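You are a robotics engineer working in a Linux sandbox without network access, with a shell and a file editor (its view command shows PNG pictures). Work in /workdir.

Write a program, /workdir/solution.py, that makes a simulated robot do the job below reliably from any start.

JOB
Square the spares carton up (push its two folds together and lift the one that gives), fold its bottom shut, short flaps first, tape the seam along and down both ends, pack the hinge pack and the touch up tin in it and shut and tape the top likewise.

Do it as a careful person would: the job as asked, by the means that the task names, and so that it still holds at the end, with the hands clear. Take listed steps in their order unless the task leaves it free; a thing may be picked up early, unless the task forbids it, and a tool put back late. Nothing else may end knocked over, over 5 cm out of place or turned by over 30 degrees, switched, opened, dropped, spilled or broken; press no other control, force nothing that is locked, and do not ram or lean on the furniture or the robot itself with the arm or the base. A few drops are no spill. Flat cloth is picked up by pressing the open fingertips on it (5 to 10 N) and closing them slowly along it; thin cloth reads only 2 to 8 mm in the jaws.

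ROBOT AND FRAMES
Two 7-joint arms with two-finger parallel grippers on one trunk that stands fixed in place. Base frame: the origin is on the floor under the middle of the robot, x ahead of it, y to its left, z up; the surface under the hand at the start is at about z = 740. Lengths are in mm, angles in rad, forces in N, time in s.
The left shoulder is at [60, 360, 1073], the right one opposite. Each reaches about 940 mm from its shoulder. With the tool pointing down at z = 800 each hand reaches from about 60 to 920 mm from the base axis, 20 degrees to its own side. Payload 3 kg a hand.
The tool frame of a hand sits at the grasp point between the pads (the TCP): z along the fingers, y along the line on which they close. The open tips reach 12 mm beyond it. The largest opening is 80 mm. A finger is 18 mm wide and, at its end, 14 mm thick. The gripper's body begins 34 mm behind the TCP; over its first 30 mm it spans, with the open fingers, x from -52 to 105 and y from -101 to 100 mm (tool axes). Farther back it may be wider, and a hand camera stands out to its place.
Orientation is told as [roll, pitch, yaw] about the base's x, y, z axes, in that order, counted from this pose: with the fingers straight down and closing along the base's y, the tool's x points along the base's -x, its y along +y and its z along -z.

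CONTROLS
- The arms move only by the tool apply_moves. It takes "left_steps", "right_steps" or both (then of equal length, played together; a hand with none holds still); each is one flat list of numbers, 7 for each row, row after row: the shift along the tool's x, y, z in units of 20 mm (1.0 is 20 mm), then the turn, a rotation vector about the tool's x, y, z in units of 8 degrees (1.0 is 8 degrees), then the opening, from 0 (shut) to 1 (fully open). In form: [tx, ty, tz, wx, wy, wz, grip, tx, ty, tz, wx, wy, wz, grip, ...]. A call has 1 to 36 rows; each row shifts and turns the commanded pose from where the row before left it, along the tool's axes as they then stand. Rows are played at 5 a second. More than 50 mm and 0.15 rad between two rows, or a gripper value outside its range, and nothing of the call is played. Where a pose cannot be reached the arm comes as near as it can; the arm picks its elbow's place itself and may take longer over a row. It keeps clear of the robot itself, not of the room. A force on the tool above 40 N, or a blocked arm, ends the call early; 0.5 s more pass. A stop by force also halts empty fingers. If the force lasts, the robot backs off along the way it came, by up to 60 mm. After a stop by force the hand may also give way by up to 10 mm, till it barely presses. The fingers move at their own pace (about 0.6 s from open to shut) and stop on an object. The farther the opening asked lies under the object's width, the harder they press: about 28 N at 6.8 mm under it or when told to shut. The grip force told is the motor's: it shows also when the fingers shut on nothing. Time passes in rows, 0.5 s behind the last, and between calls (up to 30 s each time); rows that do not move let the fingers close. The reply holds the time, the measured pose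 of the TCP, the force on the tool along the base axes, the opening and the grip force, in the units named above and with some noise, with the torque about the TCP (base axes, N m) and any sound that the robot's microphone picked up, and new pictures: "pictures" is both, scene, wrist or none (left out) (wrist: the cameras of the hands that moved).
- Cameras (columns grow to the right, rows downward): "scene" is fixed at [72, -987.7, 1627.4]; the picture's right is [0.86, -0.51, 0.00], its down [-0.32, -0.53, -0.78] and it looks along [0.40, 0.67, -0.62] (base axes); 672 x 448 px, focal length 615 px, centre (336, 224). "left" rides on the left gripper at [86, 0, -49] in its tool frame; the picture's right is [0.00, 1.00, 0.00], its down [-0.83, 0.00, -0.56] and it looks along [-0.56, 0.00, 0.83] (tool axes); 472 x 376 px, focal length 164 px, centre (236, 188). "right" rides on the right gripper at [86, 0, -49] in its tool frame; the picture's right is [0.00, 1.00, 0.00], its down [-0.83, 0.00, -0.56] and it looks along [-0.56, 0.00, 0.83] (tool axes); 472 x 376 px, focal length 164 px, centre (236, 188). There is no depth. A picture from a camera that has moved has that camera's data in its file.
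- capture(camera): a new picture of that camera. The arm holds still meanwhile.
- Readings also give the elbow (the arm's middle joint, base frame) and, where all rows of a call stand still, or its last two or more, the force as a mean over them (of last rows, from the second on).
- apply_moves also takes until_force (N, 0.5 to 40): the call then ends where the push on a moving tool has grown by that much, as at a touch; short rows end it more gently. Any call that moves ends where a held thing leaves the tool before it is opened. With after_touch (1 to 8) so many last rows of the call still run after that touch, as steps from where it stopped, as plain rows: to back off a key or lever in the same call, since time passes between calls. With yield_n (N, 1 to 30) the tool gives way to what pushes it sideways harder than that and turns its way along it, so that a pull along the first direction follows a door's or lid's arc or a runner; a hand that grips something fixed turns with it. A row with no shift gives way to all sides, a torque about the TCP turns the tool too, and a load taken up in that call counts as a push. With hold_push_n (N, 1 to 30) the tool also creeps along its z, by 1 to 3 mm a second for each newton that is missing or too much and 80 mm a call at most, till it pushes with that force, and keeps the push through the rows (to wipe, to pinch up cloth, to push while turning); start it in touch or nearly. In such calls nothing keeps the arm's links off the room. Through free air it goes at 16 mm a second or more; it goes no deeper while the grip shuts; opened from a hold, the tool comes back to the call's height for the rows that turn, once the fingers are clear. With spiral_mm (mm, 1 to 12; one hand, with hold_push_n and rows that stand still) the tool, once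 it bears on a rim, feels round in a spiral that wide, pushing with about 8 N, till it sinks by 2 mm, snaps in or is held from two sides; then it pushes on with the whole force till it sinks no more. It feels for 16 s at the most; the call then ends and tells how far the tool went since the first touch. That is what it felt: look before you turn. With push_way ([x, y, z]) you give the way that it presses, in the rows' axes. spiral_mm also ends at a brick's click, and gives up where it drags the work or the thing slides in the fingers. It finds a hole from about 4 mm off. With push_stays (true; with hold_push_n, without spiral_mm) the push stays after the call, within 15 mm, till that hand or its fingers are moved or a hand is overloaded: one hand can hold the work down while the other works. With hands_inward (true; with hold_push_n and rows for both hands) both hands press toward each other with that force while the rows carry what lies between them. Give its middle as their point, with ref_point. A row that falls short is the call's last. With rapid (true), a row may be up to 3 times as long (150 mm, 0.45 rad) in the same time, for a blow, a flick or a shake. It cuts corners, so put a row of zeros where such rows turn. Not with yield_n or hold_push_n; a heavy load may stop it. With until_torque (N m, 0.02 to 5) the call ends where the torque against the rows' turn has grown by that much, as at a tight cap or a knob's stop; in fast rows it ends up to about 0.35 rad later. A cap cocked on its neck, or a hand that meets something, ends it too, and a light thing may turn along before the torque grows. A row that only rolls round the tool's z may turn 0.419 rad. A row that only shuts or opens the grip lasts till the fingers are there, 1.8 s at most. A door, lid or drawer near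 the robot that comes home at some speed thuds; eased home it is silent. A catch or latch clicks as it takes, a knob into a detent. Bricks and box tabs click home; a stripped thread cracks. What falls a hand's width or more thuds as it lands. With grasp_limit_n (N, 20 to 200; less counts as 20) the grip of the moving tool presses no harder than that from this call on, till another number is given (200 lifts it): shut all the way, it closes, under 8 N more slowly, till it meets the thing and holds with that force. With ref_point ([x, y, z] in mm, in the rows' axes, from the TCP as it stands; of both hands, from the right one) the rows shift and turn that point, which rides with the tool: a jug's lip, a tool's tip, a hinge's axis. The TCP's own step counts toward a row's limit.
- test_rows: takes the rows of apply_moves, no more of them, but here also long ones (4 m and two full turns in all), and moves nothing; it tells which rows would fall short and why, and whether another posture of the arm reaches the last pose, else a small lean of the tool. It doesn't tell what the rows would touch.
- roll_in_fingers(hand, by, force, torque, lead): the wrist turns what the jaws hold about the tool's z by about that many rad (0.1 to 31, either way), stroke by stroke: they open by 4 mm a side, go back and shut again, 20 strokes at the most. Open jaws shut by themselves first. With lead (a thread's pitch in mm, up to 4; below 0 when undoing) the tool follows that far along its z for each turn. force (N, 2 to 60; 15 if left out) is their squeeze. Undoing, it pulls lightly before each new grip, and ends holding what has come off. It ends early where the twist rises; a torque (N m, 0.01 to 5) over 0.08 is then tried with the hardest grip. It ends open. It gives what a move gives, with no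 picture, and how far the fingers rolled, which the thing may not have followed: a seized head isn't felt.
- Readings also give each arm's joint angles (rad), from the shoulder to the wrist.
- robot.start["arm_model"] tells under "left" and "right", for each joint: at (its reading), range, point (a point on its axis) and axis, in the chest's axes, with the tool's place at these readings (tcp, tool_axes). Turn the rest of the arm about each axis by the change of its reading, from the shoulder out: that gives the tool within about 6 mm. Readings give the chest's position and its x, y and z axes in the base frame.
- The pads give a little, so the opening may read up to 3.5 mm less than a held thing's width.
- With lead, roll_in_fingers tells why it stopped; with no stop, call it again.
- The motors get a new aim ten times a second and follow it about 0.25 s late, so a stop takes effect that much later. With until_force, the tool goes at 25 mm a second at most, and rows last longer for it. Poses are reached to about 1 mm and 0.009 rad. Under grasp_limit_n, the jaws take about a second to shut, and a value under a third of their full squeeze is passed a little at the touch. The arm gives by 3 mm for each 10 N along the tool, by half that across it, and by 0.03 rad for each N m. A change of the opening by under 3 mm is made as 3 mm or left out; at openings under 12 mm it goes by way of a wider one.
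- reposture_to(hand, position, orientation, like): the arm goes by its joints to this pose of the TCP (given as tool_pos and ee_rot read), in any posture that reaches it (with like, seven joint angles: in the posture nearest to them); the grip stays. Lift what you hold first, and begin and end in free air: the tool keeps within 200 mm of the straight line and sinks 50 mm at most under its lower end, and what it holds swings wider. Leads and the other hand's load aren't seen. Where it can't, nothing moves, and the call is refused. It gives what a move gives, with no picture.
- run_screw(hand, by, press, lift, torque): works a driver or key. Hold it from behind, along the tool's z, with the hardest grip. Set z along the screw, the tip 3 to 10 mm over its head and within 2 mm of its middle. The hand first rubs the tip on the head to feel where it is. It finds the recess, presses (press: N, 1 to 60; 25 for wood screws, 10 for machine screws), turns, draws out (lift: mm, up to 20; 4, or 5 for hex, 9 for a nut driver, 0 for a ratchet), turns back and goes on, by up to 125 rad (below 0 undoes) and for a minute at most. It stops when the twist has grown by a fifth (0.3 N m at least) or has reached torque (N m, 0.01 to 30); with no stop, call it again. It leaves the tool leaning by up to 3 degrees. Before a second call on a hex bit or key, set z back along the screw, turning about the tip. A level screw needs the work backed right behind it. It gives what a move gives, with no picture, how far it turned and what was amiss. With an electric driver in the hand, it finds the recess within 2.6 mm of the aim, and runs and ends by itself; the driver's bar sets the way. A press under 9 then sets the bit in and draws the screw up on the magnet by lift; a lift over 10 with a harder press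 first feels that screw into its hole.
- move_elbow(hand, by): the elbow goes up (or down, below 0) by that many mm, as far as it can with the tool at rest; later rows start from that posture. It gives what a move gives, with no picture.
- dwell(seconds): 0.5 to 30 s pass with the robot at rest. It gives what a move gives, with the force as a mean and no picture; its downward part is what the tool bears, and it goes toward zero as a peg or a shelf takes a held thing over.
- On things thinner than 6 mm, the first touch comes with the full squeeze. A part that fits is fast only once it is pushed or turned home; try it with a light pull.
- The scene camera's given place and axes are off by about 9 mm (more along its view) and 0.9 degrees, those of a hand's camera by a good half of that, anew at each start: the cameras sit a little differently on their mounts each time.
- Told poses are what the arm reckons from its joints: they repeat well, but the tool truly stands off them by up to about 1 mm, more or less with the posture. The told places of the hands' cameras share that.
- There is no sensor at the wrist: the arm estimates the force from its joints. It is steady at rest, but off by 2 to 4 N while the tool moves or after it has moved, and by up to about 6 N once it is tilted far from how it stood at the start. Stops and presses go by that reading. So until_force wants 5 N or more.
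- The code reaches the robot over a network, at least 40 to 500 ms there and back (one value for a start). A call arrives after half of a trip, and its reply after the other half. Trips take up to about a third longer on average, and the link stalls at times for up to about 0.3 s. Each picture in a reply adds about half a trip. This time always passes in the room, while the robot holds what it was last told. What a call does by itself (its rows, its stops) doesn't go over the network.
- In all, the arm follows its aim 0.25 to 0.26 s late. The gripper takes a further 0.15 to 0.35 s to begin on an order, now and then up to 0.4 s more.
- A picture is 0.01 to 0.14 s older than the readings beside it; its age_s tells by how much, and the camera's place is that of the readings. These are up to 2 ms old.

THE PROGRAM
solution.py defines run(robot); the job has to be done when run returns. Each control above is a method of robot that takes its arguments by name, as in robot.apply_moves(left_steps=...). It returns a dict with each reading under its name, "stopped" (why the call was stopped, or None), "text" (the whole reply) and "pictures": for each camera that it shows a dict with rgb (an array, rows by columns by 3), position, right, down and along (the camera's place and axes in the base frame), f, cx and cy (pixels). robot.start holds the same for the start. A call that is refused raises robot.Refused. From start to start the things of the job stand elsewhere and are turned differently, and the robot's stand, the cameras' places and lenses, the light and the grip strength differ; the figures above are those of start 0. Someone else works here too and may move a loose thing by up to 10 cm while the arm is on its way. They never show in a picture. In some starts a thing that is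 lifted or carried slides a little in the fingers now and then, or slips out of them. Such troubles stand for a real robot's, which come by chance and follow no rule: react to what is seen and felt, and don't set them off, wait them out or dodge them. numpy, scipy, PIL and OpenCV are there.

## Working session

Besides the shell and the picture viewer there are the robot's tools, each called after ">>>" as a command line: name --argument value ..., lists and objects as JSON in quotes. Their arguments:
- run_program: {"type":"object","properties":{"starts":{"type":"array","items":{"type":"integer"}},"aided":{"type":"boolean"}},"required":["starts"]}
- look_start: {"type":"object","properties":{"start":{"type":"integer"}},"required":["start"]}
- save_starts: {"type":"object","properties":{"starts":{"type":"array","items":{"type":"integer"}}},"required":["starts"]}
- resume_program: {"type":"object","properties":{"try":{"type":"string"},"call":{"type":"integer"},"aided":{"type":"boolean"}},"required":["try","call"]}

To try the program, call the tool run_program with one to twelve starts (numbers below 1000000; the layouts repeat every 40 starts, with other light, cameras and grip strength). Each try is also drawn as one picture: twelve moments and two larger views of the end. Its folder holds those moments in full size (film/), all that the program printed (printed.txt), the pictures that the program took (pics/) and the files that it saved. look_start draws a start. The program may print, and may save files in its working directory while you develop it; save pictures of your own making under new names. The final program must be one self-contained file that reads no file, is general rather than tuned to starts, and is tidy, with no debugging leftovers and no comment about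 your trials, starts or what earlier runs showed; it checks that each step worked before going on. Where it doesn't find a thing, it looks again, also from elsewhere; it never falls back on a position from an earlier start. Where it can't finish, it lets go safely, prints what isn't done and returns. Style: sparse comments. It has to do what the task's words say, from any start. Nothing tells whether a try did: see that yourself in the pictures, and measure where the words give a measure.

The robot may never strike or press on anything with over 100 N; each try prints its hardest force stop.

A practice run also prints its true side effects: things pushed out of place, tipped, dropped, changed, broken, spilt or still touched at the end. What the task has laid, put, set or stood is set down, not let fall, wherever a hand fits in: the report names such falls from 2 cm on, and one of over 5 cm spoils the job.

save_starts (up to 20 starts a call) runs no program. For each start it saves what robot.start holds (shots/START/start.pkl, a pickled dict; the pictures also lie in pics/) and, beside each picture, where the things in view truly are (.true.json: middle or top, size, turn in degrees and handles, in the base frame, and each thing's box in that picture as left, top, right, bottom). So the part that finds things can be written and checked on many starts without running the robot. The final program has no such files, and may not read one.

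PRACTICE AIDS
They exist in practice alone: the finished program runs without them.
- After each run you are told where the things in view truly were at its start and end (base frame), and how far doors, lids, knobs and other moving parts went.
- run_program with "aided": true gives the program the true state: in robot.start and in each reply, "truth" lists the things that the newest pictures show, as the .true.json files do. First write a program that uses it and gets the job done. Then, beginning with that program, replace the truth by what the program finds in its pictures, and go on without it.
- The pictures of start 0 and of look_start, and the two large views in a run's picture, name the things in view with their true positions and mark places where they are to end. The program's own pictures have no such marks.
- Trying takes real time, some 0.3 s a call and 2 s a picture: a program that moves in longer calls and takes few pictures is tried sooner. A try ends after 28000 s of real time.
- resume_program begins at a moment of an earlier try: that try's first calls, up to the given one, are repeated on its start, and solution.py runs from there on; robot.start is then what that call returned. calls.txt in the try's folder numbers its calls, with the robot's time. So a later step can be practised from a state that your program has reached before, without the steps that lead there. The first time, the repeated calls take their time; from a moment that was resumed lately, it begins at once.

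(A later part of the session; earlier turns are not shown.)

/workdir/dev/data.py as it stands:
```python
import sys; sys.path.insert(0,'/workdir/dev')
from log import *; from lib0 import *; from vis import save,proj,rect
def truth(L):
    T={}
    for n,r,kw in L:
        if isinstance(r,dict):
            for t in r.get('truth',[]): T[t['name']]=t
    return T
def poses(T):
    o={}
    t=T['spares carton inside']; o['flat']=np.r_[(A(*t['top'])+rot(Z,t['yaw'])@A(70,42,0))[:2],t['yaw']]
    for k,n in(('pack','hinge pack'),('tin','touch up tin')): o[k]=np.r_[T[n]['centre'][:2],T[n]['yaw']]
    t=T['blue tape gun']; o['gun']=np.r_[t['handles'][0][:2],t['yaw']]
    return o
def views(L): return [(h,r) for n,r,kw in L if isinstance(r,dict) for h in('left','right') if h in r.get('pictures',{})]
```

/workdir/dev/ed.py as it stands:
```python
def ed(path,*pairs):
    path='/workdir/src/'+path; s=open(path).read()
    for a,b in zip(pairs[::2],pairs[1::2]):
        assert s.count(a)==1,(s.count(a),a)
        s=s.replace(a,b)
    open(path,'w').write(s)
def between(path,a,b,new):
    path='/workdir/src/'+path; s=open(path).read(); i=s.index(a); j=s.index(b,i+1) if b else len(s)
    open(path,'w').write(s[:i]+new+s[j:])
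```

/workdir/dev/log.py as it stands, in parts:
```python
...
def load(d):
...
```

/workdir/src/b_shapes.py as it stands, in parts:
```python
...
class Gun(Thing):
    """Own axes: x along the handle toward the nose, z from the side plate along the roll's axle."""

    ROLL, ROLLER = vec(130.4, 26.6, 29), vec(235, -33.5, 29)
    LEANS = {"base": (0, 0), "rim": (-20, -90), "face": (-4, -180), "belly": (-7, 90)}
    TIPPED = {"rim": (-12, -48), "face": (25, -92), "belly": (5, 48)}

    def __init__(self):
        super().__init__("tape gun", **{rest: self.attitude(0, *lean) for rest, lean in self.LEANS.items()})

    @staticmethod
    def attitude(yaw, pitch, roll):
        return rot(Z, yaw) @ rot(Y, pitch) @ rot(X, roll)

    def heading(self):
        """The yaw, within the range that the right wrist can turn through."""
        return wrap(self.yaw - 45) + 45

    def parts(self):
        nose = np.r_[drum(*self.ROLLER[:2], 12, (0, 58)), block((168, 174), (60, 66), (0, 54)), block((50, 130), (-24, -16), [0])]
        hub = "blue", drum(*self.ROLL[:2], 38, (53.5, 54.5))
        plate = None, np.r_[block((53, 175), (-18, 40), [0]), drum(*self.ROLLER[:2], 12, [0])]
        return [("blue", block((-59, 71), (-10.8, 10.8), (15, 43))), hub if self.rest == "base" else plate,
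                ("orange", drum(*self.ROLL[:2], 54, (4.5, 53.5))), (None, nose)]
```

```bash
cd /workdir && sed -n 380,700p src/f_job.py; cat dev/hook_face.py; cat dev/last.py; cat dev/build.sh
```

```text
                    for hand, half_turn in zip(HANDS, (0, 180))}

        arms.move(**ends((0, 35, 110), (0, 20, 0)))
        arms.move(**ends((0, -1, 0), (0, -1, 8)), step=4)
        arms.move(**ends(*[(share, -1, 8) for share in np.linspace(0, 1, 31)]), step=15)
        arms.move(**ends((1, -1, 0), (1, 11, 0)), step=4)
        arms.move(**ends((1, 11, 30)), step=10)
        arms.move(**ends((1, 11, 110), (0.7, 18, 130), (0.35, 30, 150)))
        carton.x, carton.y, carton.yaw = finish[0], finish[1], 0

    def tape(self, end):
        arms, carton = self.arms, self.carton
        try:
            self.draw_tape(self.stuck[end])
        except Trouble as trouble:
            if not arms.holding("right"):
                raise
            print(f"The tape was not run to its end: {trouble}.")
        finally:
            if len(self.stuck[end]) >= len(FAR_END + SEAM + NEAR_END) - 1 and NEAR_END[-1] in self.stuck[end]:
                vars(carton).update({end + "_short": 90, end + "_long": 90, "long_skew": 0})
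                carton.taped += (end,)
        arms.shift(right=115 * Z, step=15)
        arms.shift(left=70 * Z, step=10)
        arms.shift(right=vec(460 - arms.aim["right"][0][0], -300, 0))
        self.put_gun_back(self.gun)

    def draw_tape(self, stuck):
        """Runs the tape up the far end, along the seam and down the near end, while the left hand holds the flaps."""
        arms = self.arms
        top, yaw = self.rim()[0] + 5.75 * Z, wrap(self.carton.yaw, 180)
        missed = []

        def roller(point, pitch, outward=0 * Z, press=0.0):
            """A load on the roller pries the fingers apart and turns the gun in them; the wrist makes up for that."""
            gun = rot(Y, pitch) @ rot(X, 90)
            arm = gun @ (Gun.ROLLER - self.gun_grasp)
            pried = np.interp(arms.width("right") - self.gun_width, (0.1, 0.3, 4), (0, 1.8, 12))
            pried *= np.sign(np.cross(arm, outward)[1])
            return placed(top, yaw, (point - outward * press - arm, rot(Y, -pried) @ gun @ DOWN, 0))

        def lay(spots, pitch, outward, press, more):
            """Rolls to and fro, pressing harder, wherever no tape is heard to come off the roll."""
            for spot in spots:
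                for attempt in range(5):
                    points = [spot + by * np.cross(outward, Y) for by in ((-6, 6, 0) if attempt else (0,))]
                    arms.move(right=[roller(point, pitch, outward, press + more * attempt) for point in points], step=5)
                    if "rip" in arms.heard or spot in stuck:
                        stuck.add(spot)
                        break
                else:
                    missed.append(spot)
                if len(missed) > 1:
                    arms.move(right=[roller(spot + 8 * outward, pitch)], step=5, turn=3)
                    raise Trouble("it does not take")
                arms.heard.clear()

        def feel_length():
            """Sets the roller down on the top, to learn how far the gun has crept out of the fingers."""
            for up in (22, 18, 14, 10):
                arms.move(right=[roller((89, 0, up), 86)] * 2, step=4)
                if (arms.pose("right")[0] - arms.aim["right"][0])[2] > 3.5:
                    break
            self.gun_grasp += X * (roller((89, 0, 12.5), 86)[0] - arms.pose("right")[0])[2]

        def on_flaps(up, opening=1.0):
            return placed(top, yaw, tip_at(vec(-75, 0, up), rot(Z, 90) @ inward(30), opening, TRAILING_EDGE))

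        def on_side(up, ahead=-20, aside=55):
            return placed(top, yaw, tip_at(vec(ahead, aside, up), inward(35), 1, TRAILING_EDGE))

        arms.move(left=[on_flaps(80)])
        arms.move(left=[on_flaps(-3)], step=6)
        arms.move(left=[on_flaps(-7, 0.6)], step=2)
        arms.heard.clear()
        arms.move(right=[roller((115, -190, TABLE + 45 - top[2]), 40), roller((120, -130, 40), 60),
                         roller((135, 0, 40), 100), roller((128, 0, -43), 100)], step=30)
        lay(FAR_END, 100, X, 9, 2)
        arms.move(right=[roller(FAR_END[-1], 100)], step=5, turn=3)
        arms.move(right=[roller((121, 0, 8), 100), roller((118, 0, 28), 92), roller((89, 0, 28), 86)], step=10)
        feel_length()
        lay(SEAM[:5], 86, Z, 4, 1.5)
        arms.shift(right=6 * Z, step=3)
        arms.move(left=[on_flaps(60, 0.6)], step=10)
        arms.move(left=[on_side(90, -130, 160), on_side(40)])
        arms.move(left=[on_side(-7)], step=6)
        arms.shift(right=-6 * Z, step=3)
        lay(SEAM[5:], 84, Z, 4, 1.5)
        arms.move(right=[roller((-95, 0, 19), 80), roller((-120, 0, 17), 50), roller((-121, 0, -4), 20)], step=12)
        lay(NEAR_END, 20, -X, 3, 1.5)
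        for pitch in (30, *range(48, 65, 3)):
            arms.move(right=[roller((-115, 0, -53), pitch, -X, 2)], step=6)
            if "snap" in arms.heard:
                break
        arms.move(right=[roller((-145, 0, -55), 47)], step=15)

    def lay_on_end(self):
        """Holds the carton between the hands by its long walls and rolls it away from the robot."""
        arms, carton = self.arms, self.carton
        askew = wrap(carton.yaw, 180)
        start = carton.middle() + rot(Z, askew) @ vec(-40, 0, 27)
        finish = self.site.bench + vec(35, 0, 144)

        def sides(*stages):
            return {hand: [placed(start + (finish - start) * roll / 90 + up * Z, askew * (1 - roll / 90),
                                  tip_at(side * out * Y, rot(Y, roll) @ rot(Z, 90 - 90 * side) @ inward(90), 0.8, (0, 0, 12)))
                           for roll, out, up in stages] for hand, side in zip(HANDS, (1, -1))}

        arms.opposed(start, askew, [(vec(0, 135, 80), inward(30), 0.8)])
        arms.move(**sides((0, 100, 0), (0, 80, 0)))
        arms.move(**sides((0, 68, 0)), step=3)
        arms.move(**sides(*[(roll, 68, 10 + 144 * (sin(roll) + cos(roll) - 1)) for roll in range(0, 91, 5)]), step=12)
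        arms.move(**sides((90, 68, 0), (90, 80, 0)), step=3)
        arms.move(**sides((90, 130, 20)))
        arms.opposed(finish, 0, [(vec(0, 180, 120), inward(30), 0.8)])
        carton.rest, carton.yaw = "end", 0
        carton.x, carton.y, _ = finish - 27 * X

    def stand_on_bottom(self):
        self.tip_up(self.carton.at(-98, 0, 205.25), 207)
        self.carton.rest = "bottom"

    def long_flap_push(self, angle, radius, tilt, edge, side):
        point = vec(0, 71.75, 4) + rot(X, angle) @ vec(0, 2 * side, radius)
        return tip_at(point, inward(tilt), 0.8, edge)

    def spread_long_flaps(self):
        origin, yaw = self.rim()[0], wrap(self.carton.yaw, 180)
        self.arms.opposed(origin, yaw, [tip_at(vec(0, out, up), inward(20), 0.8, TRAILING_EDGE)
                                        for out, up in ((100, 115), (58, 104), (58, 49))], step=20)
        self.arms.opposed(origin, yaw, [self.long_flap_push(-angle, 50, 20, TRAILING_EDGE, -1) for angle in range(10, 71, 10)], step=5)
        self.arms.opposed(origin, yaw, [tip_at(vec(0, 100, 95), inward(10), 0.8, TRAILING_EDGE)], step=8)
        self.carton.top_long = -33

    def put_in(self, thing):
        """Lowers it into the free half of the carton, as deep as the hand fits between the flaps."""
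        arms, carton = self.arms, self.carton
        below = self.pick(thing)[0][2]
        far_half = thing is self.tin and self.pack.x < carton.x
        askew = wrap(carton.yaw, 180)
        outward = rot(Z, askew) @ (X if far_half else -X)
        yaw = askew if far_half else askew - 179.5

        def over(out, up):
            return carton.at(z=up) + out * outward, pointing_down(yaw), 0

        arms.shift(left=170 * Z, step=25)
        halfway = (arms.aim["left"][0] + over(37, 185 + below)[0]) / 2, pointing_down((self.grasp_yaw(thing) + yaw) / 2), 0
        arms.move(left=[halfway, over(37, 185 + below), over(37, 125)], step=25)
        arms.move(left=[over(37, 112), over(46, 106), over(46, 80)], step=6)
        arms.shift(left=-8 * Z, step=2)
        arms.grip("left", 0.85)
        arms.shift(left=130 * Z, step=15)
        thing.x, thing.y, thing.z, thing.yaw = *over(48, 0)[0][:2], 2 * Carton.CARD, yaw + 90
        if locate(thing, self.views(left=arms.aim["left"])) < FOUND:
            raise Trouble(f"the {thing.name} is not seen in the carton")

    def raise_long_flaps(self):
        origin, yaw = self.rim()[0], wrap(self.carton.yaw, 180)

        def finger(out, up, tilt):
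            return tip_at(vec(0, out, up), inward(tilt), 0.8, LEADING_EDGE)

        self.arms.opposed(origin, yaw, [finger(135, 105, 5), finger(135, 54, 5)], step=20)
        self.arms.opposed(origin, yaw, [finger(90, 54, 10), finger(70, 52, 15), finger(66, 52, 20)], step=6)
        self.arms.opposed(origin, yaw, [finger(95, 54, 20), finger(110, 100, 10)], step=10)
        self.carton.top_long = -6

    def drag(self, end, place, yaw):
        """Pinches the near (-1) or far (1) short flap and slides the open carton to this place and yaw."""
        arms, carton = self.arms, self.carton
        start, askew = self.rim()[0], wrap(carton.yaw, 180)
        shift, turn = (place - start) * (1, 1, 0), yaw - askew

        def flap(share, up, opening):
            return placed(start + shift * share, askew + turn * share, (vec(101.75 * end, 0, up), inward(0), opening))

        arms.move(left=[flap(0, 130, 0.6)], right=[self.resting("right")])
        arms.move(left=[flap(0, 54, 0.6)], step=20)
        arms.grip("left", 0, grasp_limit_n=GENTLE)
        arms.move(left=[flap(share, 57, 0) for share in np.linspace(0, 1, 31)], step=15)
        arms.move(left=[flap(1, 54, 0)])
        arms.grip("left", 0.5)
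        arms.shift(left=70 * Z)
        carton.x, carton.y, carton.yaw = place[0], place[1], carton.yaw + turn

    def turn_seam_across(self):
        self.drag(1, self.site.bench, 90)

    def slide_carton(self, y):
        self.drag(-1, vec(self.site.bench[0], y, TABLE), 0)

    # -------- the order of work

    def look(self, before):
        """Fits the carton as the last step should have left it, else as it was before or one roll further."""
        carton = self.carton
        figures = {"corner": 10} if carton.corner > 5 and not carton.taped else {}
        upper = {"top": "bottom", "bottom": "top"}.get(carton.rest)
        if upper and upper not in carton.taped:
            figures.update({upper + "_short": 10, upper + "_long": 20, "long_skew": 10})
        rolled = [{"rest": rest} for last, rest in itertools.pairwise(carton.rests) if last == before["rest"]]
        self.see_carton([before, *rolled], **figures)

    def squaring_step(self):
        carton = self.carton
        if carton.corner >= Carton.SQUARED:
            return self.stand_on_top_flaps,
        if carton.corner >= Carton.FLAT:
            return self.square,
        for thing in self.waiting[::-1]:
            if self.site.in_the_way(thing) or Site.far_off(thing):
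                return self.set_aside, thing
        ready = abs(wrap(carton.yaw + 90)) < 4 and np.linalg.norm(carton.at() - self.site.squaring) < 14
        return (self.square if ready else self.slide_flat),

    def packing_step(self):
        carton, thing = self.carton, self.waiting[0]
        ahead, aside, _ = thing.at() - carton.at()
        clear = np.clip(thing.y - 240 * np.sign(aside), self.site.bench[1] - 150, self.site.bench[1] + 120)
        if abs(ahead) < 215 and abs(aside) < 220 and abs(clear - carton.y) > 20:
            return self.slide_carton, round(clear, -1)
        if Site.far_off(thing):
            return self.set_aside, thing
        return (self.spread_long_flaps,) if carton.top_long > -20 else (self.put_in, thing)

    def closing_step(self, end):
        carton = self.carton
        short, long = getattr(carton, end + "_short"), getattr(carton, end + "_long")
        across = abs(wrap(carton.yaw, 180)) > 45
        if long < 20 and not across:
            if np.linalg.norm(carton.at() - self.site.bench) > 40:
                return self.slide_carton, self.site.bench[1]
            return (self.raise_long_flaps if long < -16 else self.turn_seam_across),
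        if long < 20:
            return (self.fold_short_flaps if short < 25 else self.fold_long_flaps), end
        if across and end not in carton.creased:
            return self.crease_long_flaps, end
        if abs(wrap(carton.yaw, 180)) > 5 or abs(carton.y - self.site.bench[1]) > 30:
            return self.turn_seam_ahead,
        return self.tape, end

    def carton_step(self):
        carton = self.carton
        if carton.rest == "side":
            return self.squaring_step()
        if "bottom" not in carton.taped:
            return self.closing_step("bottom")
        if carton.rest != "bottom":
            return (self.lay_on_end if carton.rest == "top" else self.stand_on_bottom),
        if self.waiting:
            return self.packing_step()
        return () if "top" in carton.taped else self.closing_step("top")

    def next_step(self):
        """The step that the state last seen calls for, and what it acts on."""
        step, armed = self.carton_step(), self.arms.holding("right")
        fetch = self.take_gun if self.gun.rest == "base" else self.turn_gun_over
        if self.tape in step:
            return step if armed else (fetch, self.gun)
        if self.gun_home:
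            return (self.put_gun_back if armed else fetch), self.gun
        return step

    def recover(self, trouble, thing=None):
        arms, hand = self.arms, "right" if thing is self.gun else "left"
        last_held = arms.pose(hand)[0] if arms.aim[hand][2] == 0 and not arms.holding(hand) else None
        if isinstance(trouble, Blocked):
            with contextlib.suppress(Trouble):
                arms.retrace()
        arms.back_off(self.free_hands())
        if thing and hand in self.free_hands():
            if last_held is not None:
                thing.x, thing.y, _ = last_held
            self.search(hand, thing)

    def do(self):
        self.survey()
        tries = collections.Counter()
        while planned := self.next_step():
            step, *what = planned
            name = step.__name__.replace("_", " ")
            tries[planned, self.carton.taped] += 1
            if tries[planned, self.carton.taped] > (8 if step == self.slide_flat else 5):
                raise Trouble(f"the step '{name}' does not work")
            before = dict(vars(self.carton))
            self.arms.trail.clear()
            try:
                step(*what)
            except Trouble as trouble:
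                print(f"Could not {name}: {trouble}.")
                things = [self.gun] if step == self.tape else [thing for thing in what if isinstance(thing, Thing)]
                with contextlib.suppress(Blocked):
                    self.recover(trouble, *things)
            self.look(before)
            self.waiting = [thing for thing in self.waiting if not self.carton.holds(thing)]

    def left_to_do(self):
        carton = self.carton
        return (["square the carton"] * (carton.corner < Carton.SQUARED)
                + ["shut and tape the bottom"] * ("bottom" not in carton.taped)
                + [f"pack the {thing.name}" for thing in self.waiting]
                + ["shut and tape the top"] * ("top" not in carton.taped)
                + ["put the tape gun back"] * bool(self.gun_home))


def run(robot):
    job = Job(robot)
    try:
        job.do()
        print("The carton is packed, and shut and taped at both ends.")
    except (Trouble, robot.Refused) as trouble:
        with contextlib.suppress(Trouble, robot.Refused):
            if job.gun_home and job.arms.holding("right"):
                job.put_gun_back(job.gun)
        with contextlib.suppress(Trouble, robot.Refused):
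            job.arms.back_off(HANDS)
        print(f"Stopped, as {trouble}. Still to do: {', '.join(job.left_to_do()) or 'nothing'}.")

_tgo=Worker.turn_gun_over; _sv=Worker.survey
def turn_gun_over(self,gun):
    print('TURN OVER',gun.rest); _tgo(self,gun); t=_S['T'].get('blue tape gun',{}); print('NOW',gun.rest,t.get('handles'),t.get('yaw'),t.get('tilt'))
def survey(self):
    _sv(self); self.gun_home=copy.copy(self.gun); keep=dict(Gun.TIPPED)
    Gun.TIPPED.update(base=(25,88),belly=(5,132))
    self.arms.move(left=[self.resting('left')])
    self.turn_gun_over(self.gun)
    if self.gun.rest=='belly': self.turn_gun_over(self.gun)
    if self.gun.rest=='base':
        Gun.TIPPED.update(base=(35,112)); self.turn_gun_over(self.gun)
    Gun.TIPPED.update(keep)
Worker.turn_gun_over=turn_gun_over; Worker.survey=survey
exec(open('/workdir/dev/t.py').read())
L=load(glob.glob('runs/'+sys.argv[1]+'*')[0]); n=int(sys.argv[2]); cams=sys.argv[3:] or HANDS
ims=[r['pictures'][h]['rgb'][::-1,::-1] for _,r,_ in L if isinstance(r,dict) for h in cams if h in r.get('pictures',{})]
save(ims[-n:],3)
# usage: build.sh [final | run# to replay from]
cd /workdir
cat src/*.py > solution.py
[ "$1" = final ] && exit
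src=$( [ -n "$1" ] && ls -d /workdir/runs/$1* )
cat dev/trace.py >> solution.py; echo "_SRC='$src/log.pkl'" >> solution.py; cat dev/rec.py >> solution.py; echo $src
python3 -c "import ast;ast.parse(open('solution.py').read())"
```

```bash
cd /workdir && ls runs | tail -8 && cat runs/056_start40*/printed.txt | tail -20; cat runs/056_start21*/printed.txt | tail; ls runs/056_start40*/ runs/056_start40*/film; cat dev/trace.py; cat dev/t.py
```

```text
053_start2
053_start23
053_start30
053_start35
054_start30
055_start30
056_start21
056_start40
runs/056_start40/:
calls.txt
film
film.png
log.pkl
out.txt
pics
printed.txt
see.pkl
solution.py

runs/056_start40/film:
00_0s.png
01_14s.png
02_26s.png
03_40s.png
04_64s.png
05_81s.png
06_87s.png
07_115s.png
08_142s.png
09_168s.png
10_200s.png
11_214s.png

# ---- development only: tracing
import sys as _sys, pickle as _pk
np.set_printoptions(precision=1,suppress=True,linewidth=250)
_S=dict(n=0,T={},arms=None)
def _f(v): return '['+' '.join(f'{x:.0f}' for x in v)+']'
def _who():
    f=_sys._getframe(2); o=[]
    while f:
        if f.f_code.co_name not in("look_from","views","<listcomp>","move",'_move','shift','grip','opposed','_locate','f','apply_moves','<lambda>'): return f'{f.f_code.co_name}:{f.f_lineno}'
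        f=f.f_back
def _T(r): return {t['name'].replace('spares carton ','').replace('spares carton','front wall'):t for t in r.get('truth',[])}
class _Tr:
    def __init__(s,r): s._r=r; s.start=r.start; s.Refused=r.Refused
    def __getattr__(s,name):
        def f(**kw):
            assert _S['n']<700,'too many calls'
            r=getattr(s._r,name)(**kw); _S['n']+=1; T=_S['T']=_T(r)
            o=f"#{_S['n']} {_who()} t{r.get('clock',0):.0f}"
            for h in HANDS:
                if h+'_tool_pos' in r and (h+'_steps' in kw or name!='apply_moves' or np.linalg.norm(r[h+'_wrist_force'])>7):
                    o+=f" {h[0].upper()}{_f(r[h+'_tool_pos'])} F{_f(r[h+'_wrist_force'])}"+(f" w{r[h+'_gripper_width']}" if r[h+'_grasp_force']>3 else '')
            o+=' '+' '.join(''.join(w[0] for w in k.split())+f"={t['now']:.0f}" for k,t in sorted(T.items()) if 'now' in t and abs(t['now'])>=1 and k.split()[-1] in('flap','wall') and k not in('back wall','right wall'))
            for h,nm in(('right','blue tape gun'),('left','hinge pack'),('left','touch up tin')):
                g=T.get(nm)
                if g and r.get(h+'_grasp_force',0)>3 and r[h+'_gripper_width']>15:
                    p=vec(*r[h+'_tool_pos']); G=Rotation.from_euler('xyz',r[h+'_ee_rot']).as_matrix(); c=vec(*g['centre']); q=vec(*g.get('handles',[c])[0])
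                    if np.linalg.norm(q-p)<90:
                        o+=' in'+_f(G.T@(p-q)); c=G.T@(c-q)
                        o+=' p%.0f d%.0f'%(np.degrees(np.arctan2(c[1],c[0]))-10.6,-np.degrees(np.arctan2(c[2],c[0]))) if h=='right' else f" t{g.get('tilt')}"
            odd=[l for l in r['text'].split('\n') if not l.startswith(('clock','left_','right_','chest','stops so far','left joints allow','right joints allow'))]
            print(o,' | '.join(odd).replace('the force on the tool changed by as much as was asked; the commanded pose now lies on the row\'s line, as far along as the tool got','touch')[:200])
            return r
        return f
def _true(thing):
    T=_S['T']
    if thing.name=='spares carton':
        for a,b in(('front wall','back wall'),('left wall','right wall')):
            if a in T and b in T:
                p,q=vec(*T[a]['centre']),vec(*T[b]['centre']); y=T.get('front wall',{}).get('yaw',np.nan)
                return np.r_[(p+q)[:2]/2,y]
        return
    t=T.get({'tape gun':'blue tape gun'}.get(thing.name,thing.name))
    if t: return np.r_[(t['handles'][0] if 'handles' in t else t['centre'])[:2],t['yaw']]
_locate0=locate
def _locate(thing,views,guesses=(),**others):
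    before=dict(vars(thing)); q=_locate0(thing,views,guesses,**others); t=_true(thing); p=vec(thing.x,thing.y,thing.yaw)
    print(f"   SEE {thing.name} q{q:.2f} {p}",{k:round(getattr(thing,k)) for k in others},'' if t is None else f'err {wrap(p-t,vec(9999,9999,min(90,thing.period)))}')
    with open('see.pkl','ab') as f: _pk.dump(dict(n=_S['n'],before=before,after=dict(vars(thing)),q=q,guesses=guesses,others=others,cams=[dict(vars(v.camera)) for v in views],who=_who()),f)
    return q
locate=_locate
_run0=run
def run(robot): _run0(_Tr(robot))
import sys,glob,time; sys.path.insert(0,'/workdir/dev')
from data import dirs,load,truth,poses,save
import data
for f in sorted(glob.glob('/workdir/src/*.py')): exec(compile(open(f).read(),f,'exec'))
np.set_printoptions(precision=2,suppress=True,linewidth=200)
def own_hand0(r,h):
    p=vec(*r[h+'_tool_pos']); R=Rotation.from_euler('xyz',r[h+'_ee_rot']).as_matrix()@DOWN; w=r[h+'_gripper_width']/2
    P=[np.r_[block((-13,13),(s*(w-6),s*(w+19)),(16,)),block((-15,15),(s*(w+8),s*(w+55)),(-34,))] for s in(1,-1)]+[block((-30,26),(-101,101),(-31,-80))]
    return [q@R.T+p for q in P]
def mkviews(L,cams=None,sel=None):
    cams=cams or {h:Camera() for h in HANDS}
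    V=[]
    for h,r in data.views(L):
        v=View(cams[h],r['pictures'][h],own_hand0(r,h)); v.h=h; v.r=r; V.append(v)
    for h in HANDS:
        if cams[h].tint is None: learn_tint(cams[h],[v for v in V if v.h==h])
    return cams,V
def draw(v,things,sc=2,crop=None,col=None):
    im=v.rgb.astype(np.uint8) if col is None else np.repeat((v.colours[col]*255).astype(np.uint8)[...,None],3,2)
    im=(im*(.6+.4*v.clear[...,None])).astype(np.uint8)
    im=cv2.resize(im,None,fx=sc,fy=sc,interpolation=cv2.INTER_CUBIC); allp=[]
    for t in things:
        S=t.solids(); P=v.project(np.concatenate([c for _,c in S])); i,j,s,n,c=v.outline(S); allp.append(P)
        for p in P[i]*(1-s)+P[j]*s: cv2.circle(im,tuple(np.round(((p+.5)*sc-.5)*16).astype(int).tolist()),12,(255,0,255),-1,cv2.LINE_AA,4)
    if crop:
        P=np.concatenate(allp); c=((P.min(0)+P.max(0))/2*sc); im=cv2.getRectSubPix(im,crop,(float(round(c[0]))+.5,float(round(c[1]))+.5))
    return im[::-1,::-1].copy()
import pickle
def sees(d):
    o=[]
    with open(d+'/see.pkl','rb') as f:
        while True:
            try: o.append(pickle.load(f))
            except EOFError: return o
def seeviews(L,s):
    r=L[s['n']][1]; V=[]
    for h,cv in zip([h for h in HANDS if h in r['pictures']],s['cams']):
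        c=Camera(); vars(c).update(cv); V.append(View(c,r['pictures'][h],own_hand0(r,h)))
    return V
```

```bash
cd /workdir && cut -c1-190 runs/056_start40/out.txt | sed -n 8,70p; echo; cut -c1-190 runs/056_start21/out.txt | sed -n 8,40p
```

```text
   SEE tape gun q0.86 [ 605.5 -539.7   -9.4] {} err [ 1.5 -0.7 -0.4]
#6 survey:1474 t19 L[560 266 1059] F[-0 0 0] lw=2 
TURN OVER base
#7 turn_gun_over:883 t23 R[636 -546 820] F[1 -1 -0] lw=2 
#8 turn_gun_over:884 t26 R[635 -545 769] F[0 -0 -0] lw=2 
#9 turn_gun_over:886 t28 R[635 -545 769] F[0 -1 -0] w22.1 lw=2 in[32 -1 0] p0 d-0 
#10 turn_gun_over:888 t35 R[654 -457 870] F[2 -0 -4] w22.1 lw=2 in[32 -0 2] p-1 d1 
#11 turn_gun_over:889 t37 R[654 -457 870] F[3 -0 -2] lw=2 
#12 turn_gun_over:890 t39 R[624 -509 871] F[2 0 -4] lw=2 
#13 turn_gun_over:891 t40 R[624 -509 1042] F[1 1 -1]  
#14 search:762 t45 L[560 266 1059] F[-2 -2 0] R[560 -335 1061] F[1 -0 0] lw=2 
#15 search:763 t48 R[742 -508 1010] F[1 -1 -0]  
#16 search:763 t51 R[742 -506 1010] F[0 0 -0]  
   SEE tape gun q0.68 [ 663.5 -463.   -17.5] {} err [10.5 24.  -0.5]
NOW belly [[653.0, -487.0, 758.0]] -17.0 90
TURN OVER belly
#17 turn_gun_over:883 t64 R[677 -498 811] F[0 0 -0] lw=2 
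#18 turn_gun_over:884 t67 R[684 -500 761] F[-0 0 0] lw=2 
#19 turn_gun_over:886 t69 R[684 -500 762] F[0 -0 0] w34.0 lw=2 in[29 -2 -0] p-11 d-10 
#20 turn_gun_over:888 t76 R[664 -441 810] F[2 -0 -4] w34.0 lw=2 in[27 -1 0] p-11 d-9 
#21 turn_gun_over:889 t77 R[664 -442 811] F[2 -0 -2] lw=2 
#22 turn_gun_over:890 t80 R[647 -478 855] F[1 -0 -1] lw=2 
#23 turn_gun_over:891 t81 R[647 -478 1025] F[2 -2 -2]  
#24 search:762 t85 L[560 265 1059] F[-3 -2 1] R[560 -336 1060] F[1 -0 -0]  
#25 search:763 t87 R[743 -507 1010] F[1 -2 -1]  
#26 search:763 t91 R[743 -507 1010] F[0 -0 -1]  
   SEE tape gun q0.86 [ 649.4 -388.3  -36. ] {} err [ 1.4 -1.3  0. ]
NOW face [[648.0, -387.0, 769.0]] -36.0 180
TURN OVER face
#27 turn_gun_over:883 t104 R[673 -406 810] F[2 -0 0] lw=2 
#28 turn_gun_over:884 t107 R[676 -408 762] F[0 -0 2] lw=2 
#29 turn_gun_over:886 t108 R[676 -408 761] F[-0 -1 2] w22.1 lw=2 in[33 -1 -9] p-21 d4 
#30 turn_gun_over:888 t115 R[675 -467 861] F[2 -0 -4] w22.1 lw=2 in[32 -1 -8] p-21 d4 
#31 turn_gun_over:889 t116 R[675 -467 862] F[3 0 -2] lw=2 
#32 turn_gun_over:890 t118 R[645 -520 863] F[2 -1 -1]  
#33 turn_gun_over:891 t120 R[645 -520 1033] F[2 -1 -2]  
#34 search:762 t125 L[560 265 1059] F[-3 1 -1] R[559 -336 1060] F[1 1 -1]  
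#35 search:763 t127 R[741 -508 1010] F[1 -1 1]  
#36 search:763 t131 R[744 -507 1010] F[0 -0 0]  
   SEE tape gun q0.29 [ 743.  -506.9  -36. ] {} err [ 96.  -46.9 -11. ]
#37 look_round:707 t142 L[561 420 1080] F[-4 -2 1] R[560 -420 1080] F[2 -1 -0]  
#38 look_round:707 t144 L[519 180 1050] F[-2 -0 -1] R[521 -179 1050] F[0 -1 -1] lw=2 
#39 look_round:707 t148 L[600 130 1080] F[-3 -0 1] R[600 -131 1079] F[0 -1 0] lw=2 
#40 look_round:707 t151 L[700 200 1019] F[-4 -1 1] R[699 -200 1020] F[1 0 0] lw=2 
#41 look_round:707 t154 L[649 380 1061] F[-2 0 -0] R[650 -380 1060] F[-0 -0 -1] lw=2 
   SEE tape gun q0.19 [ 743.  -506.9  -36. ] {} err [ 96.  -46.9 -11. ]
Could not turn gun over: the tape gun was not found.
#42 back_off:581 t168 L[649 379 1061] F[-2 0 -0] R[650 -380 1060] F[0 -0 -1] lw=2 
#43 search:762 t170 L[561 265 1059] F[-2 -0 1] R[561 -334 1060] F[0 -0 0] lw=2 
#44 search:763 t172 R[743 -507 1009] F[0 0 0]  
#45 search:763 t176 R[743 -507 1011] F[1 -0 1]  
   SEE tape gun q0.29 [ 743.  -506.9  -36. ] {} err [ 96.  -46.9 -11. ]
#46 look_round:707 t188 L[561 420 1080] F[-3 -1 -0] R[560 -419 1079] F[1 -0 0]  
#47 look_round:707 t190 L[520 180 1051] F[-3 1 2] R[521 -180 1049] F[0 -1 1] lw=2 
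#48 look_round:707 t194 L[600 130 1079] F[-2 -0 1] R[600 -131 1080] F[-1 -1 -0] lw=2 
#49 look_round:707 t197 L[700 200 1021] F[-2 -0 -1] R[700 -200 1021] F[1 -0 -2] lw=2 
#50 look_round:707 t200 L[649 380 1060] F[-3 -1 0] R[649 -379 1060] F[-0 1 -0] lw=2 
   SEE tape gun q0.19 [ 743.  -506.9  -36. ] {} err [ 96.  -46.9 -11. ]
#51 back_off:581 t214 L[649 380 1060] F[-3 -1 0] R[649 -379 1060] F[-0 1 -0] lw=2 
Stopped, as the tape gun was not found. Still to do: square the carton, shut and tape the bottom, pack the hinge pack, pack the touch up tin, shut and tape the top, put the tape gun back.

   SEE tape gun q0.91 [ 552.2 -327.1   10.5] {} err [0.2 0.9 0.5]
#6 survey:1474 t20 L[561 321 1060] F[-2 1 0] lw=2 
TURN OVER base
#7 turn_gun_over:883 t23 R[581 -321 819] F[0 -0 -4] lw=2 
#8 turn_gun_over:884 t26 R[581 -322 769] F[0 -2 -1] lw=2 
#9 turn_gun_over:886 t27 R[581 -322 769] F[0 -2 0] w21.9 lw=2 in[29 0 0] p-0 d-0 
#10 turn_gun_over:888 t34 R[580 -199 870] F[-1 -2 -5] w21.9 lw=2 in[29 -0 -0] p0 d-0 
#11 turn_gun_over:889 t36 R[580 -200 869] F[-2 -2 -1] lw=2 
#12 turn_gun_over:890 t38 R[550 -251 871] F[-2 2 -3] lw=2 
#13 turn_gun_over:891 t40 R[550 -252 1042] F[-3 -3 -3] lw=2 
#14 search:762 t45 L[560 321 1059] F[-2 -1 2] R[559 -279 1060] F[-1 -2 -1] lw=2 
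#15 search:763 t47 R[669 -249 1010] F[1 -0 -3]  
#16 search:763 t50 R[670 -250 1010] F[2 -2 -4]  
   SEE tape gun q0.19 [ 669.5 -249.5   10.3] {} err [-233.5   61.5   22.3]
#17 look_round:707 t62 L[561 419 1080] F[-2 1 2] R[560 -420 1080] F[1 0 -3]  
#18 look_round:707 t64 L[520 179 1050] F[-1 1 2] R[520 -180 1049] F[-1 -1 -1] lw=2 
#19 look_round:707 t67 L[600 130 1080] F[-1 0 1] R[600 -131 1080] F[-0 -1 -3] lw=2 
#20 look_round:707 t70 L[699 201 1020] F[-1 2 2] R[700 -199 1019] F[0 0 -2] lw=2 
#21 look_round:707 t73 L[650 380 1060] F[-0 1 0] R[650 -381 1060] F[-1 0 -4] lw=2 
   SEE tape gun q0.02 [ 669.5 -249.5   10.3] {} err [-233.5   61.5   22.3]
#22 back_off:581 t87 L[650 380 1060] F[-0 1 0] R[650 -381 1060] F[-1 0 -4] lw=2 
Stopped, as the tape gun was not found. Still to do: square the carton, shut and tape the bottom, pack the hinge pack, pack the touch up tin, shut and tape the top, put the tape gun back.
```

View /workdir/runs/056_start40/film.png

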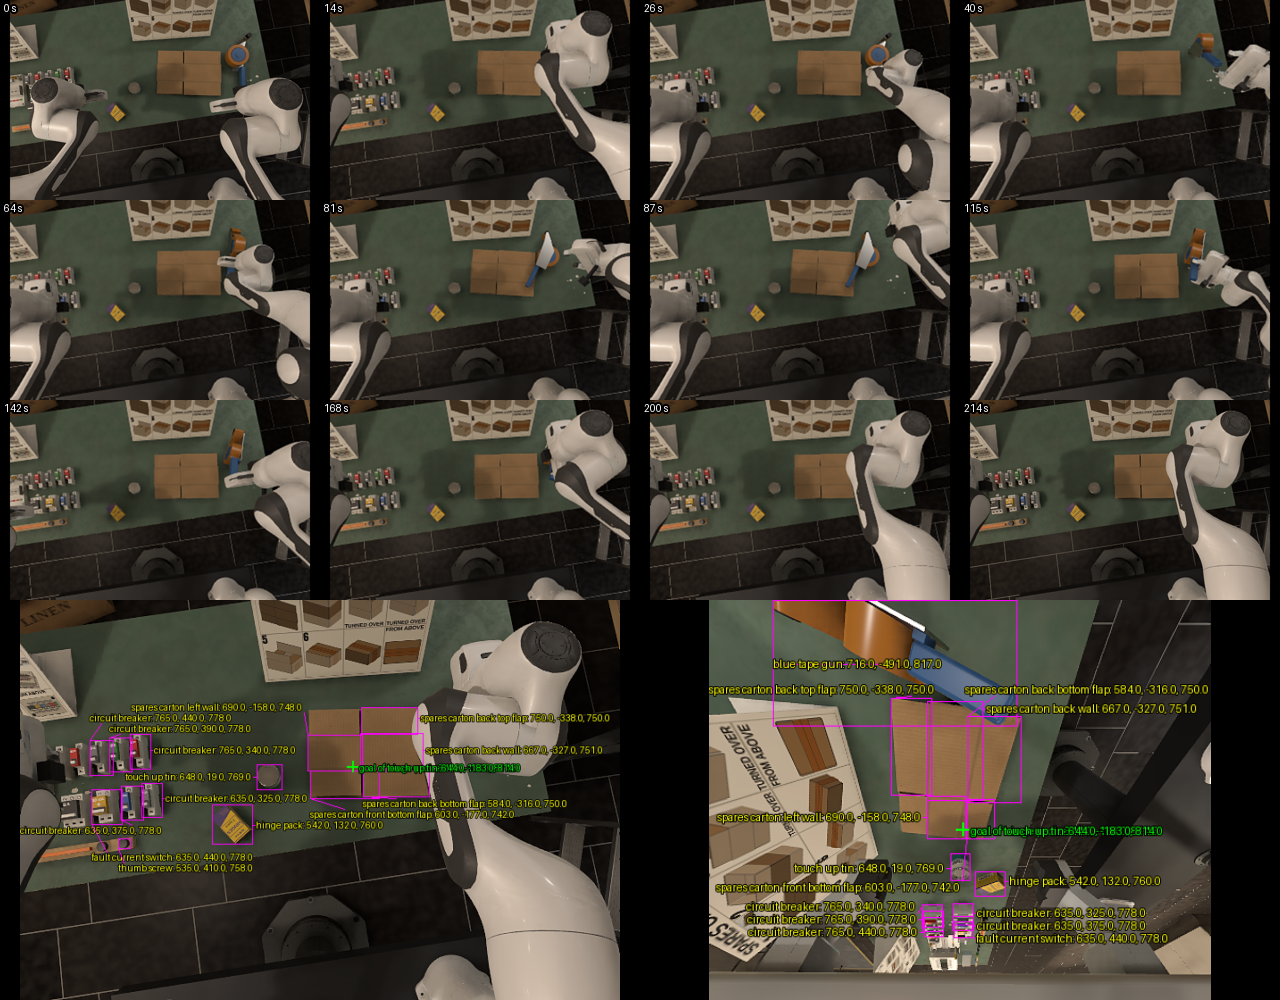

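```bash
cd /workdir && cat > /tmp/q.py <<'E'
exec(open('/workdir/dev/t.py').read())
for run in ('056_start40','056_start21','054_start30'):
    L=load('runs/'+run); print(run)
    last=None
    for i,(k,r,_) in enumerate(L):
        if not isinstance(r,dict): continue
        for t in r.get('truth',[]):
            if t['name']=='blue tape gun':
                s=(t['centre'],t.get('handles'),t.get('yaw'),t.get('tilt'))
                if s!=last: print(i,s)
                last=s
    if run=='054_start30': break
E
python3 /tmp/q.py | head -90; python3 dev/last.py 056_start40 7 right
```

```text
056_start40
1 ([699.0, -537.0, 769.0], [[604.0, -539.0, 769.0]], -9.0, 0)
9 ([699.0, -536.0, 769.0], [[604.0, -539.0, 769.0]], -9.0, 0)
10 ([711.0, -485.0, 859.0], [[630.0, -441.0, 884.0]], -29.0, 89)
11 ([702.0, -480.0, 843.0], [[619.0, -436.0, 855.0]], -28.0, 90)
12 ([682.0, -512.0, 843.0], [[589.0, -493.0, 856.0]], -12.0, 90)
13 ([728.0, -521.0, 896.0], [[661.0, -509.0, 963.0]], -11.0, 90)
14 ([740.0, -514.0, 786.0], [[653.0, -487.0, 758.0]], -17.0, 90)
18 ([744.0, -515.0, 786.0], [[657.0, -488.0, 758.0]], -17.0, 90)
19 ([744.0, -517.0, 786.0], [[657.0, -490.0, 758.0]], -17.0, 90)
20 ([718.0, -482.0, 815.0], [[641.0, -427.0, 813.0]], -28.0, 132)
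21 ([714.0, -455.0, 769.0], [[648.0, -387.0, 769.0]], -36.0, 180)
28 ([714.0, -455.0, 769.0], [[648.0, -386.0, 767.0]], -36.0, 179)
29 ([715.0, -457.0, 769.0], [[649.0, -388.0, 768.0]], -36.0, 180)
30 ([716.0, -493.0, 820.0], [[646.0, -460.0, 876.0]], -25.0, 90)
31 ([714.0, -490.0, 817.0], [[642.0, -458.0, 870.0]], -25.0, 90)
32 ([716.0, -491.0, 817.0], [[646.0, -459.0, 873.0]], -25.0, 90)
33 ([716.0, -491.0, 817.0], [[647.0, -460.0, 873.0]], -25.0, 90)
056_start21
0 ([641.0, -294.0, 769.0], [[552.0, -328.0, 769.0]], 10.0, 0)
9 ([641.0, -293.0, 769.0], [[552.0, -327.0, 769.0]], 10.0, 0)
10 ([638.0, -232.0, 859.0], [[558.0, -186.0, 883.0]], -31.0, 88)
11 ([629.0, -230.0, 842.0], [[548.0, -182.0, 853.0]], -30.0, 90)
12 ([610.0, -261.0, 843.0], [[518.0, -237.0, 855.0]], -14.0, 90)
13 ([656.0, -271.0, 896.0], [[589.0, -256.0, 961.0]], -13.0, 90)
14 ([821.0, -294.0, 814.0], [[903.0, -311.0, 858.0]], 168.0, 90)
054_start30
1 ([730.0, -586.0, 769.0], [[640.0, -618.0, 769.0]], 9.0, 0)
117 ([730.0, -587.0, 769.0], [[640.0, -618.0, 769.0]], 9.0, 0)
118 ([785.0, -573.0, 863.0], [[699.0, -542.0, 889.0]], -25.0, 63)
119 ([783.0, -574.0, 1032.0], [[697.0, -542.0, 1058.0]], -25.0, 63)
120 ([783.0, -574.0, 1032.0], [[697.0, -543.0, 1058.0]], -25.0, 63)
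122 ([783.0, -574.0, 1033.0], [[697.0, -543.0, 1058.0]], -25.0, 63)
123 ([783.0, -574.0, 1033.0], [[697.0, -542.0, 1058.0]], -25.0, 63)
124 ([800.0, -351.0, 789.0], [[753.0, -269.0, 772.0]], -60.0, 90)
132 ([799.0, -351.0, 789.0], [[750.0, -271.0, 772.0]], -59.0, 90)
133 ([721.0, -547.0, 792.0], [[628.0, -560.0, 774.0]], 9.0, 97)
134 ([721.0, -542.0, 794.0], [[627.0, -552.0, 780.0]], 13.0, 130)
135 ([719.0, -520.0, 767.0], [[632.0, -558.0, 761.0]], 34.0, 176)
136 ([718.0, -519.0, 767.0], [[631.0, -557.0, 761.0]], 34.0, 176)
137 ([717.0, -518.0, 767.0], [[630.0, -555.0, 761.0]], 34.0, 175)
139 ([716.0, -518.0, 767.0], [[628.0, -555.0, 761.0]], 34.0, 176)
140 ([714.0, -515.0, 767.0], [[627.0, -552.0, 761.0]], 33.0, 175)
142 ([710.0, -513.0, 767.0], [[622.0, -549.0, 761.0]], 33.0, 176)
143 ([709.0, -511.0, 767.0], [[621.0, -547.0, 761.0]], 33.0, 174)
144 ([712.0, -517.0, 767.0], [[625.0, -555.0, 761.0]], 34.0, 176)
145 ([721.0, -546.0, 820.0], [[640.0, -549.0, 869.0]], 5.0, 104)
146 ([722.0, -546.0, 820.0], [[641.0, -549.0, 869.0]], 5.0, 103)
147 ([720.0, -547.0, 819.0], [[640.0, -550.0, 870.0]], 4.0, 101)
148 ([720.0, -548.0, 819.0], [[640.0, -550.0, 871.0]], 4.0, 100)
149 ([719.0, -547.0, 819.0], [[639.0, -549.0, 871.0]], 4.0, 99)
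150 ([722.0, -558.0, 817.0], [[645.0, -567.0, 872.0]], 6.0, 90)
152 ([720.0, -558.0, 817.0], [[642.0, -567.0, 870.0]], 6.0, 90)
153 ([720.0, -558.0, 817.0], [[642.0, -566.0, 870.0]], 6.0, 90)
154 ([718.0, -558.0, 816.0], [[639.0, -566.0, 868.0]], 6.0, 90)
155 ([722.0, -558.0, 817.0], [[645.0, -566.0, 872.0]], 6.0, 90)
156 ([721.0, -558.0, 817.0], [[643.0, -566.0, 871.0]], 6.0, 90)
157 ([722.0, -558.0, 817.0], [[646.0, -566.0, 873.0]], 6.0, 90)
158 ([723.0, -558.0, 817.0], [[646.0, -566.0, 873.0]], 6.0, 90)
159 ([723.0, -558.0, 817.0], [[647.0, -566.0, 873.0]], 6.0, 90)
164 ([701.0, -400.0, 767.0], [[617.0, -355.0, 761.0]], -18.0, 176)
165 ([701.0, -398.0, 767.0], [[618.0, -353.0, 761.0]], -18.0, 175)
166 ([701.0, -397.0, 767.0], [[618.0, -352.0, 761.0]], -18.0, 175)
167 ([701.0, -395.0, 768.0], [[618.0, -349.0, 761.0]], -18.0, 174)
168 ([701.0, -394.0, 767.0], [[618.0, -349.0, 761.0]], -18.0, 175)
169 ([701.0, -395.0, 767.0], [[617.0, -349.0, 761.0]], -18.0, 176)
170 ([701.0, -393.0, 767.0], [[618.0, -347.0, 761.0]], -18.0, 176)
172 ([701.0, -387.0, 767.0], [[619.0, -340.0, 761.0]], -19.0, 176)
173 ([701.0, -387.0, 767.0], [[618.0, -340.0, 761.0]], -19.0, 176)
174 ([698.0, -396.0, 768.0], [[612.0, -355.0, 763.0]], -15.0, 177)
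175 ([725.0, -545.0, 820.0], [[643.0, -549.0, 869.0]], 6.0, 104)
176 ([725.0, -546.0, 820.0], [[644.0, -549.0, 869.0]], 5.0, 103)
177 ([723.0, -546.0, 819.0], [[642.0, -550.0, 870.0]], 5.0, 102)
178 ([722.0, -545.0, 819.0], [[642.0, -549.0, 871.0]], 5.0, 100)
179 ([722.0, -546.0, 819.0], [[642.0, -550.0, 871.0]], 5.0, 99)
180 ([720.0, -557.0, 815.0], [[638.0, -568.0, 863.0]], 7.0, 90)
182 ([719.0, -558.0, 815.0], [[637.0, -568.0, 862.0]], 8.0, 90)
183 ([720.0, -557.0, 815.0], [[639.0, -568.0, 863.0]], 7.0, 90)
184 ([719.0, -557.0, 815.0], [[638.0, -568.0, 863.0]], 7.0, 90)
185 ([719.0, -557.0, 815.0], [[637.0, -569.0, 862.0]], 8.0, 90)
186 ([718.0, -558.0, 815.0], [[636.0, -569.0, 861.0]], 8.0, 90)
187 ([718.0, -558.0, 814.0], [[635.0, -569.0, 860.0]], 8.0, 90)
188 ([716.0, -558.0, 814.0], [[633.0, -569.0, 858.0]], 8.0, 90)
189 ([715.0, -558.0, 813.0], [[631.0, -569.0, 856.0]], 8.0, 90)
190 ([716.0, -558.0, 813.0], [[632.0, -569.0, 857.0]], 8.0, 90)
191 ([709.0, -558.0, 810.0], [[621.0, -570.0, 845.0]], 8.0, 90)
192 ([709.0, -559.0, 811.0], [[621.0, -571.0, 846.0]], 8.0, 90)
194 ([686.0, -439.0, 789.0], [[637.0, -359.0, 772.0]], -58.0, 90)
196 ([687.0, -439.0, 789.0], [[638.0, -360.0, 772.0]], -58.0, 90)
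```

View /workdir/v/a.png

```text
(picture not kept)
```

```bash
cd /workdir && python3 - <<'E'
exec(open('dev/ed.py').read())
ed('b_shapes.py','"rim": (-20, -90), "face"','"rim": (-20, -90), "poised": (25, -90), "face"',
 'TIPPED = {"rim": (-12, -48), "face"','TIPPED = {"rim": (-12, -48), "poised": (-12, -48), "face"')
E
sh dev/build.sh && N=2 python3 dev/mock.py 2>&1 | tail -5; sh dev/build.sh; cat dev/hook_face.py >> solution.py; grep -n poised solution.py
```

```text
049_start15 279 {'views': 711, 'pick': 711, 'set_aside': 706, 'turn_seam_ahead': 712} The carton is packed, and shut and taped at both ends.
166 Stopped, as stopped in row 2 (left hand): the force on the tool passed
28 Stopped, as the touch up tin was not found. Still to do: square the ca

146:    LEANS = {"base": (0, 0), "rim": (-20, -90), "poised": (25, -90), "face": (-4, -180), "belly": (-7, 90)}
147:    TIPPED = {"rim": (-12, -48), "poised": (-12, -48), "face": (25, -92), "belly": (5, 48)}
```

>>> run_program --starts '[40]' --aided true

```text
start 40: the program ran to its end; ended at 406 s after 87 calls; force stops 0; side effects: none; picture: runs/057_start40/film.png
truly, at the start (base frame, mm): spares carton middle [704.0, -206.0, 742.0], turned -100.0 degrees; hinge pack middle [542.0, 132.0, 760.0], turned 125.0 degrees; spares carton inside top [663.0, -199.0, 813.0], turned -100.0 degrees; touch up tin middle [648.0, 19.0, 769.0], turned -95.0 degrees; circuit breaker middle [635.0, 325.0, 778.0], turned -90.0 degrees; circuit breaker middle [635.0, 375.0, 778.0], turned -90.0 degrees; circuit breaker middle [765.0, 340.0, 778.0], turned -90.0 degrees; thumb screw middle [535.0, 410.0, 758.0], turned -90.0 degrees; fault current switch middle [635.0, 440.0, 778.0],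 turned -90.0 degrees; circuit breaker middle [765.0, 390.0, 778.0], turned -90.0 degrees; spares carton back bottom flap middle [597.0, -329.0, 751.0], turned to 0.0 degrees (shut 90.0, open 0.0); circuit breaker middle [765.0, 440.0, 778.0], turned -90.0 degrees; spares carton back wall middle [680.0, -344.0, 751.0], turned to 178.0 degrees (shut 90.0, open 0.0); spares carton front bottom flap middle [622.0, -192.0, 742.0], turned to 0.0 degrees (shut 90.0, open 0.0); spares carton left bottom flap middle [631.0, -163.0, 748.0], turned to 0.0 degrees (shut 90.0, open 0.0); spares carton back top flap middle [762.0, -359.0, 751.0], turned to 0.0 degrees (shut 90.0, open 0.0)
truly, at the end (base frame, mm): hinge pack middle [542.0, 132.0, 760.0], turned 125.0 degrees; spares carton inside top [680.0, -173.0, 813.0], turned -107.0 degrees; touch up tin middle [648.0, 19.0, 769.0], turned -95.0 degrees; blue tape gun middle [713.0, -493.0, 817.0], turned -27.0 degrees; spares carton left bottom flap middle [652.0, -133.0, 748.0], turned to 0.1 degrees (shut 90.0, open 0.0); spares carton back wall middle [680.0, -319.0, 751.0], turned to 178.0 degrees (shut 90.0, open 0.0); spares carton left wall middle [729.0, -156.0, 748.0], turned to 2.0 degrees (shut 90.0, open 0.0); spares carton back top flap middle [760.0, -344.0, 750.0], turned to 0.1 degrees (shut 90.0, open 0.0); spares carton front bottom flap middle [640.0, -161.0, 742.0], turned to 0.0 degrees (shut 90.0, open 0.0); spares carton back bottom flap middle [599.0, -295.0, 750.0], turned to 0.4 degrees (shut 90.0, open 0.0); spares carton left top flap middle [805.0, -180.0, 748.0], turned to 0.1 degrees (shut 90.0, open 0.0); spares carton front top flap middle [800.0, -210.0, 742.0], turned to 0.2 degrees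 (shut 90.0, open 0.0); spares carton leaflet middle [989.0, -221.0, 873.0], turned -95.0 degrees
truly, parts that move: spares carton back bottom flap turns from 90 (shut) to 0 (open) degrees: 0 at the start, 0 to 0.4 on the way, 0.4 at the end; spares carton back wall turns from 90 (shut) to 0 (open) degrees: 178 at the start, 178 to 178 on the way, 178 at the end; spares carton front bottom flap turns from 90 (shut) to 0 (open) degrees: 0 at the start, 0 to 0 on the way, 0 at the end; spares carton left bottom flap turns from 90 (shut) to 0 (open) degrees: 0 at the start, 0 to 0.1 on the way, 0.1 at the end; spares carton back top flap turns from 90 (shut) to 0 (open) degrees: 0 at the start, 0 to 0.1 on the way, 0.1 at the end; spares carton left wall turns from 90 (shut) to 0 (open) degrees: 2 at the start, 2 to 2 on the way, 2 at the end; spares carton left top flap turns from 90 (shut) to 0 (open) degrees: 0 at the start, 0 to 0.1 on the way, 0.1 at the end; spares carton front top flap turns from 90 (shut) to 0 (open) degrees: 0 at the start, 0 to 0.2 on the way, 0.2 at the end
```

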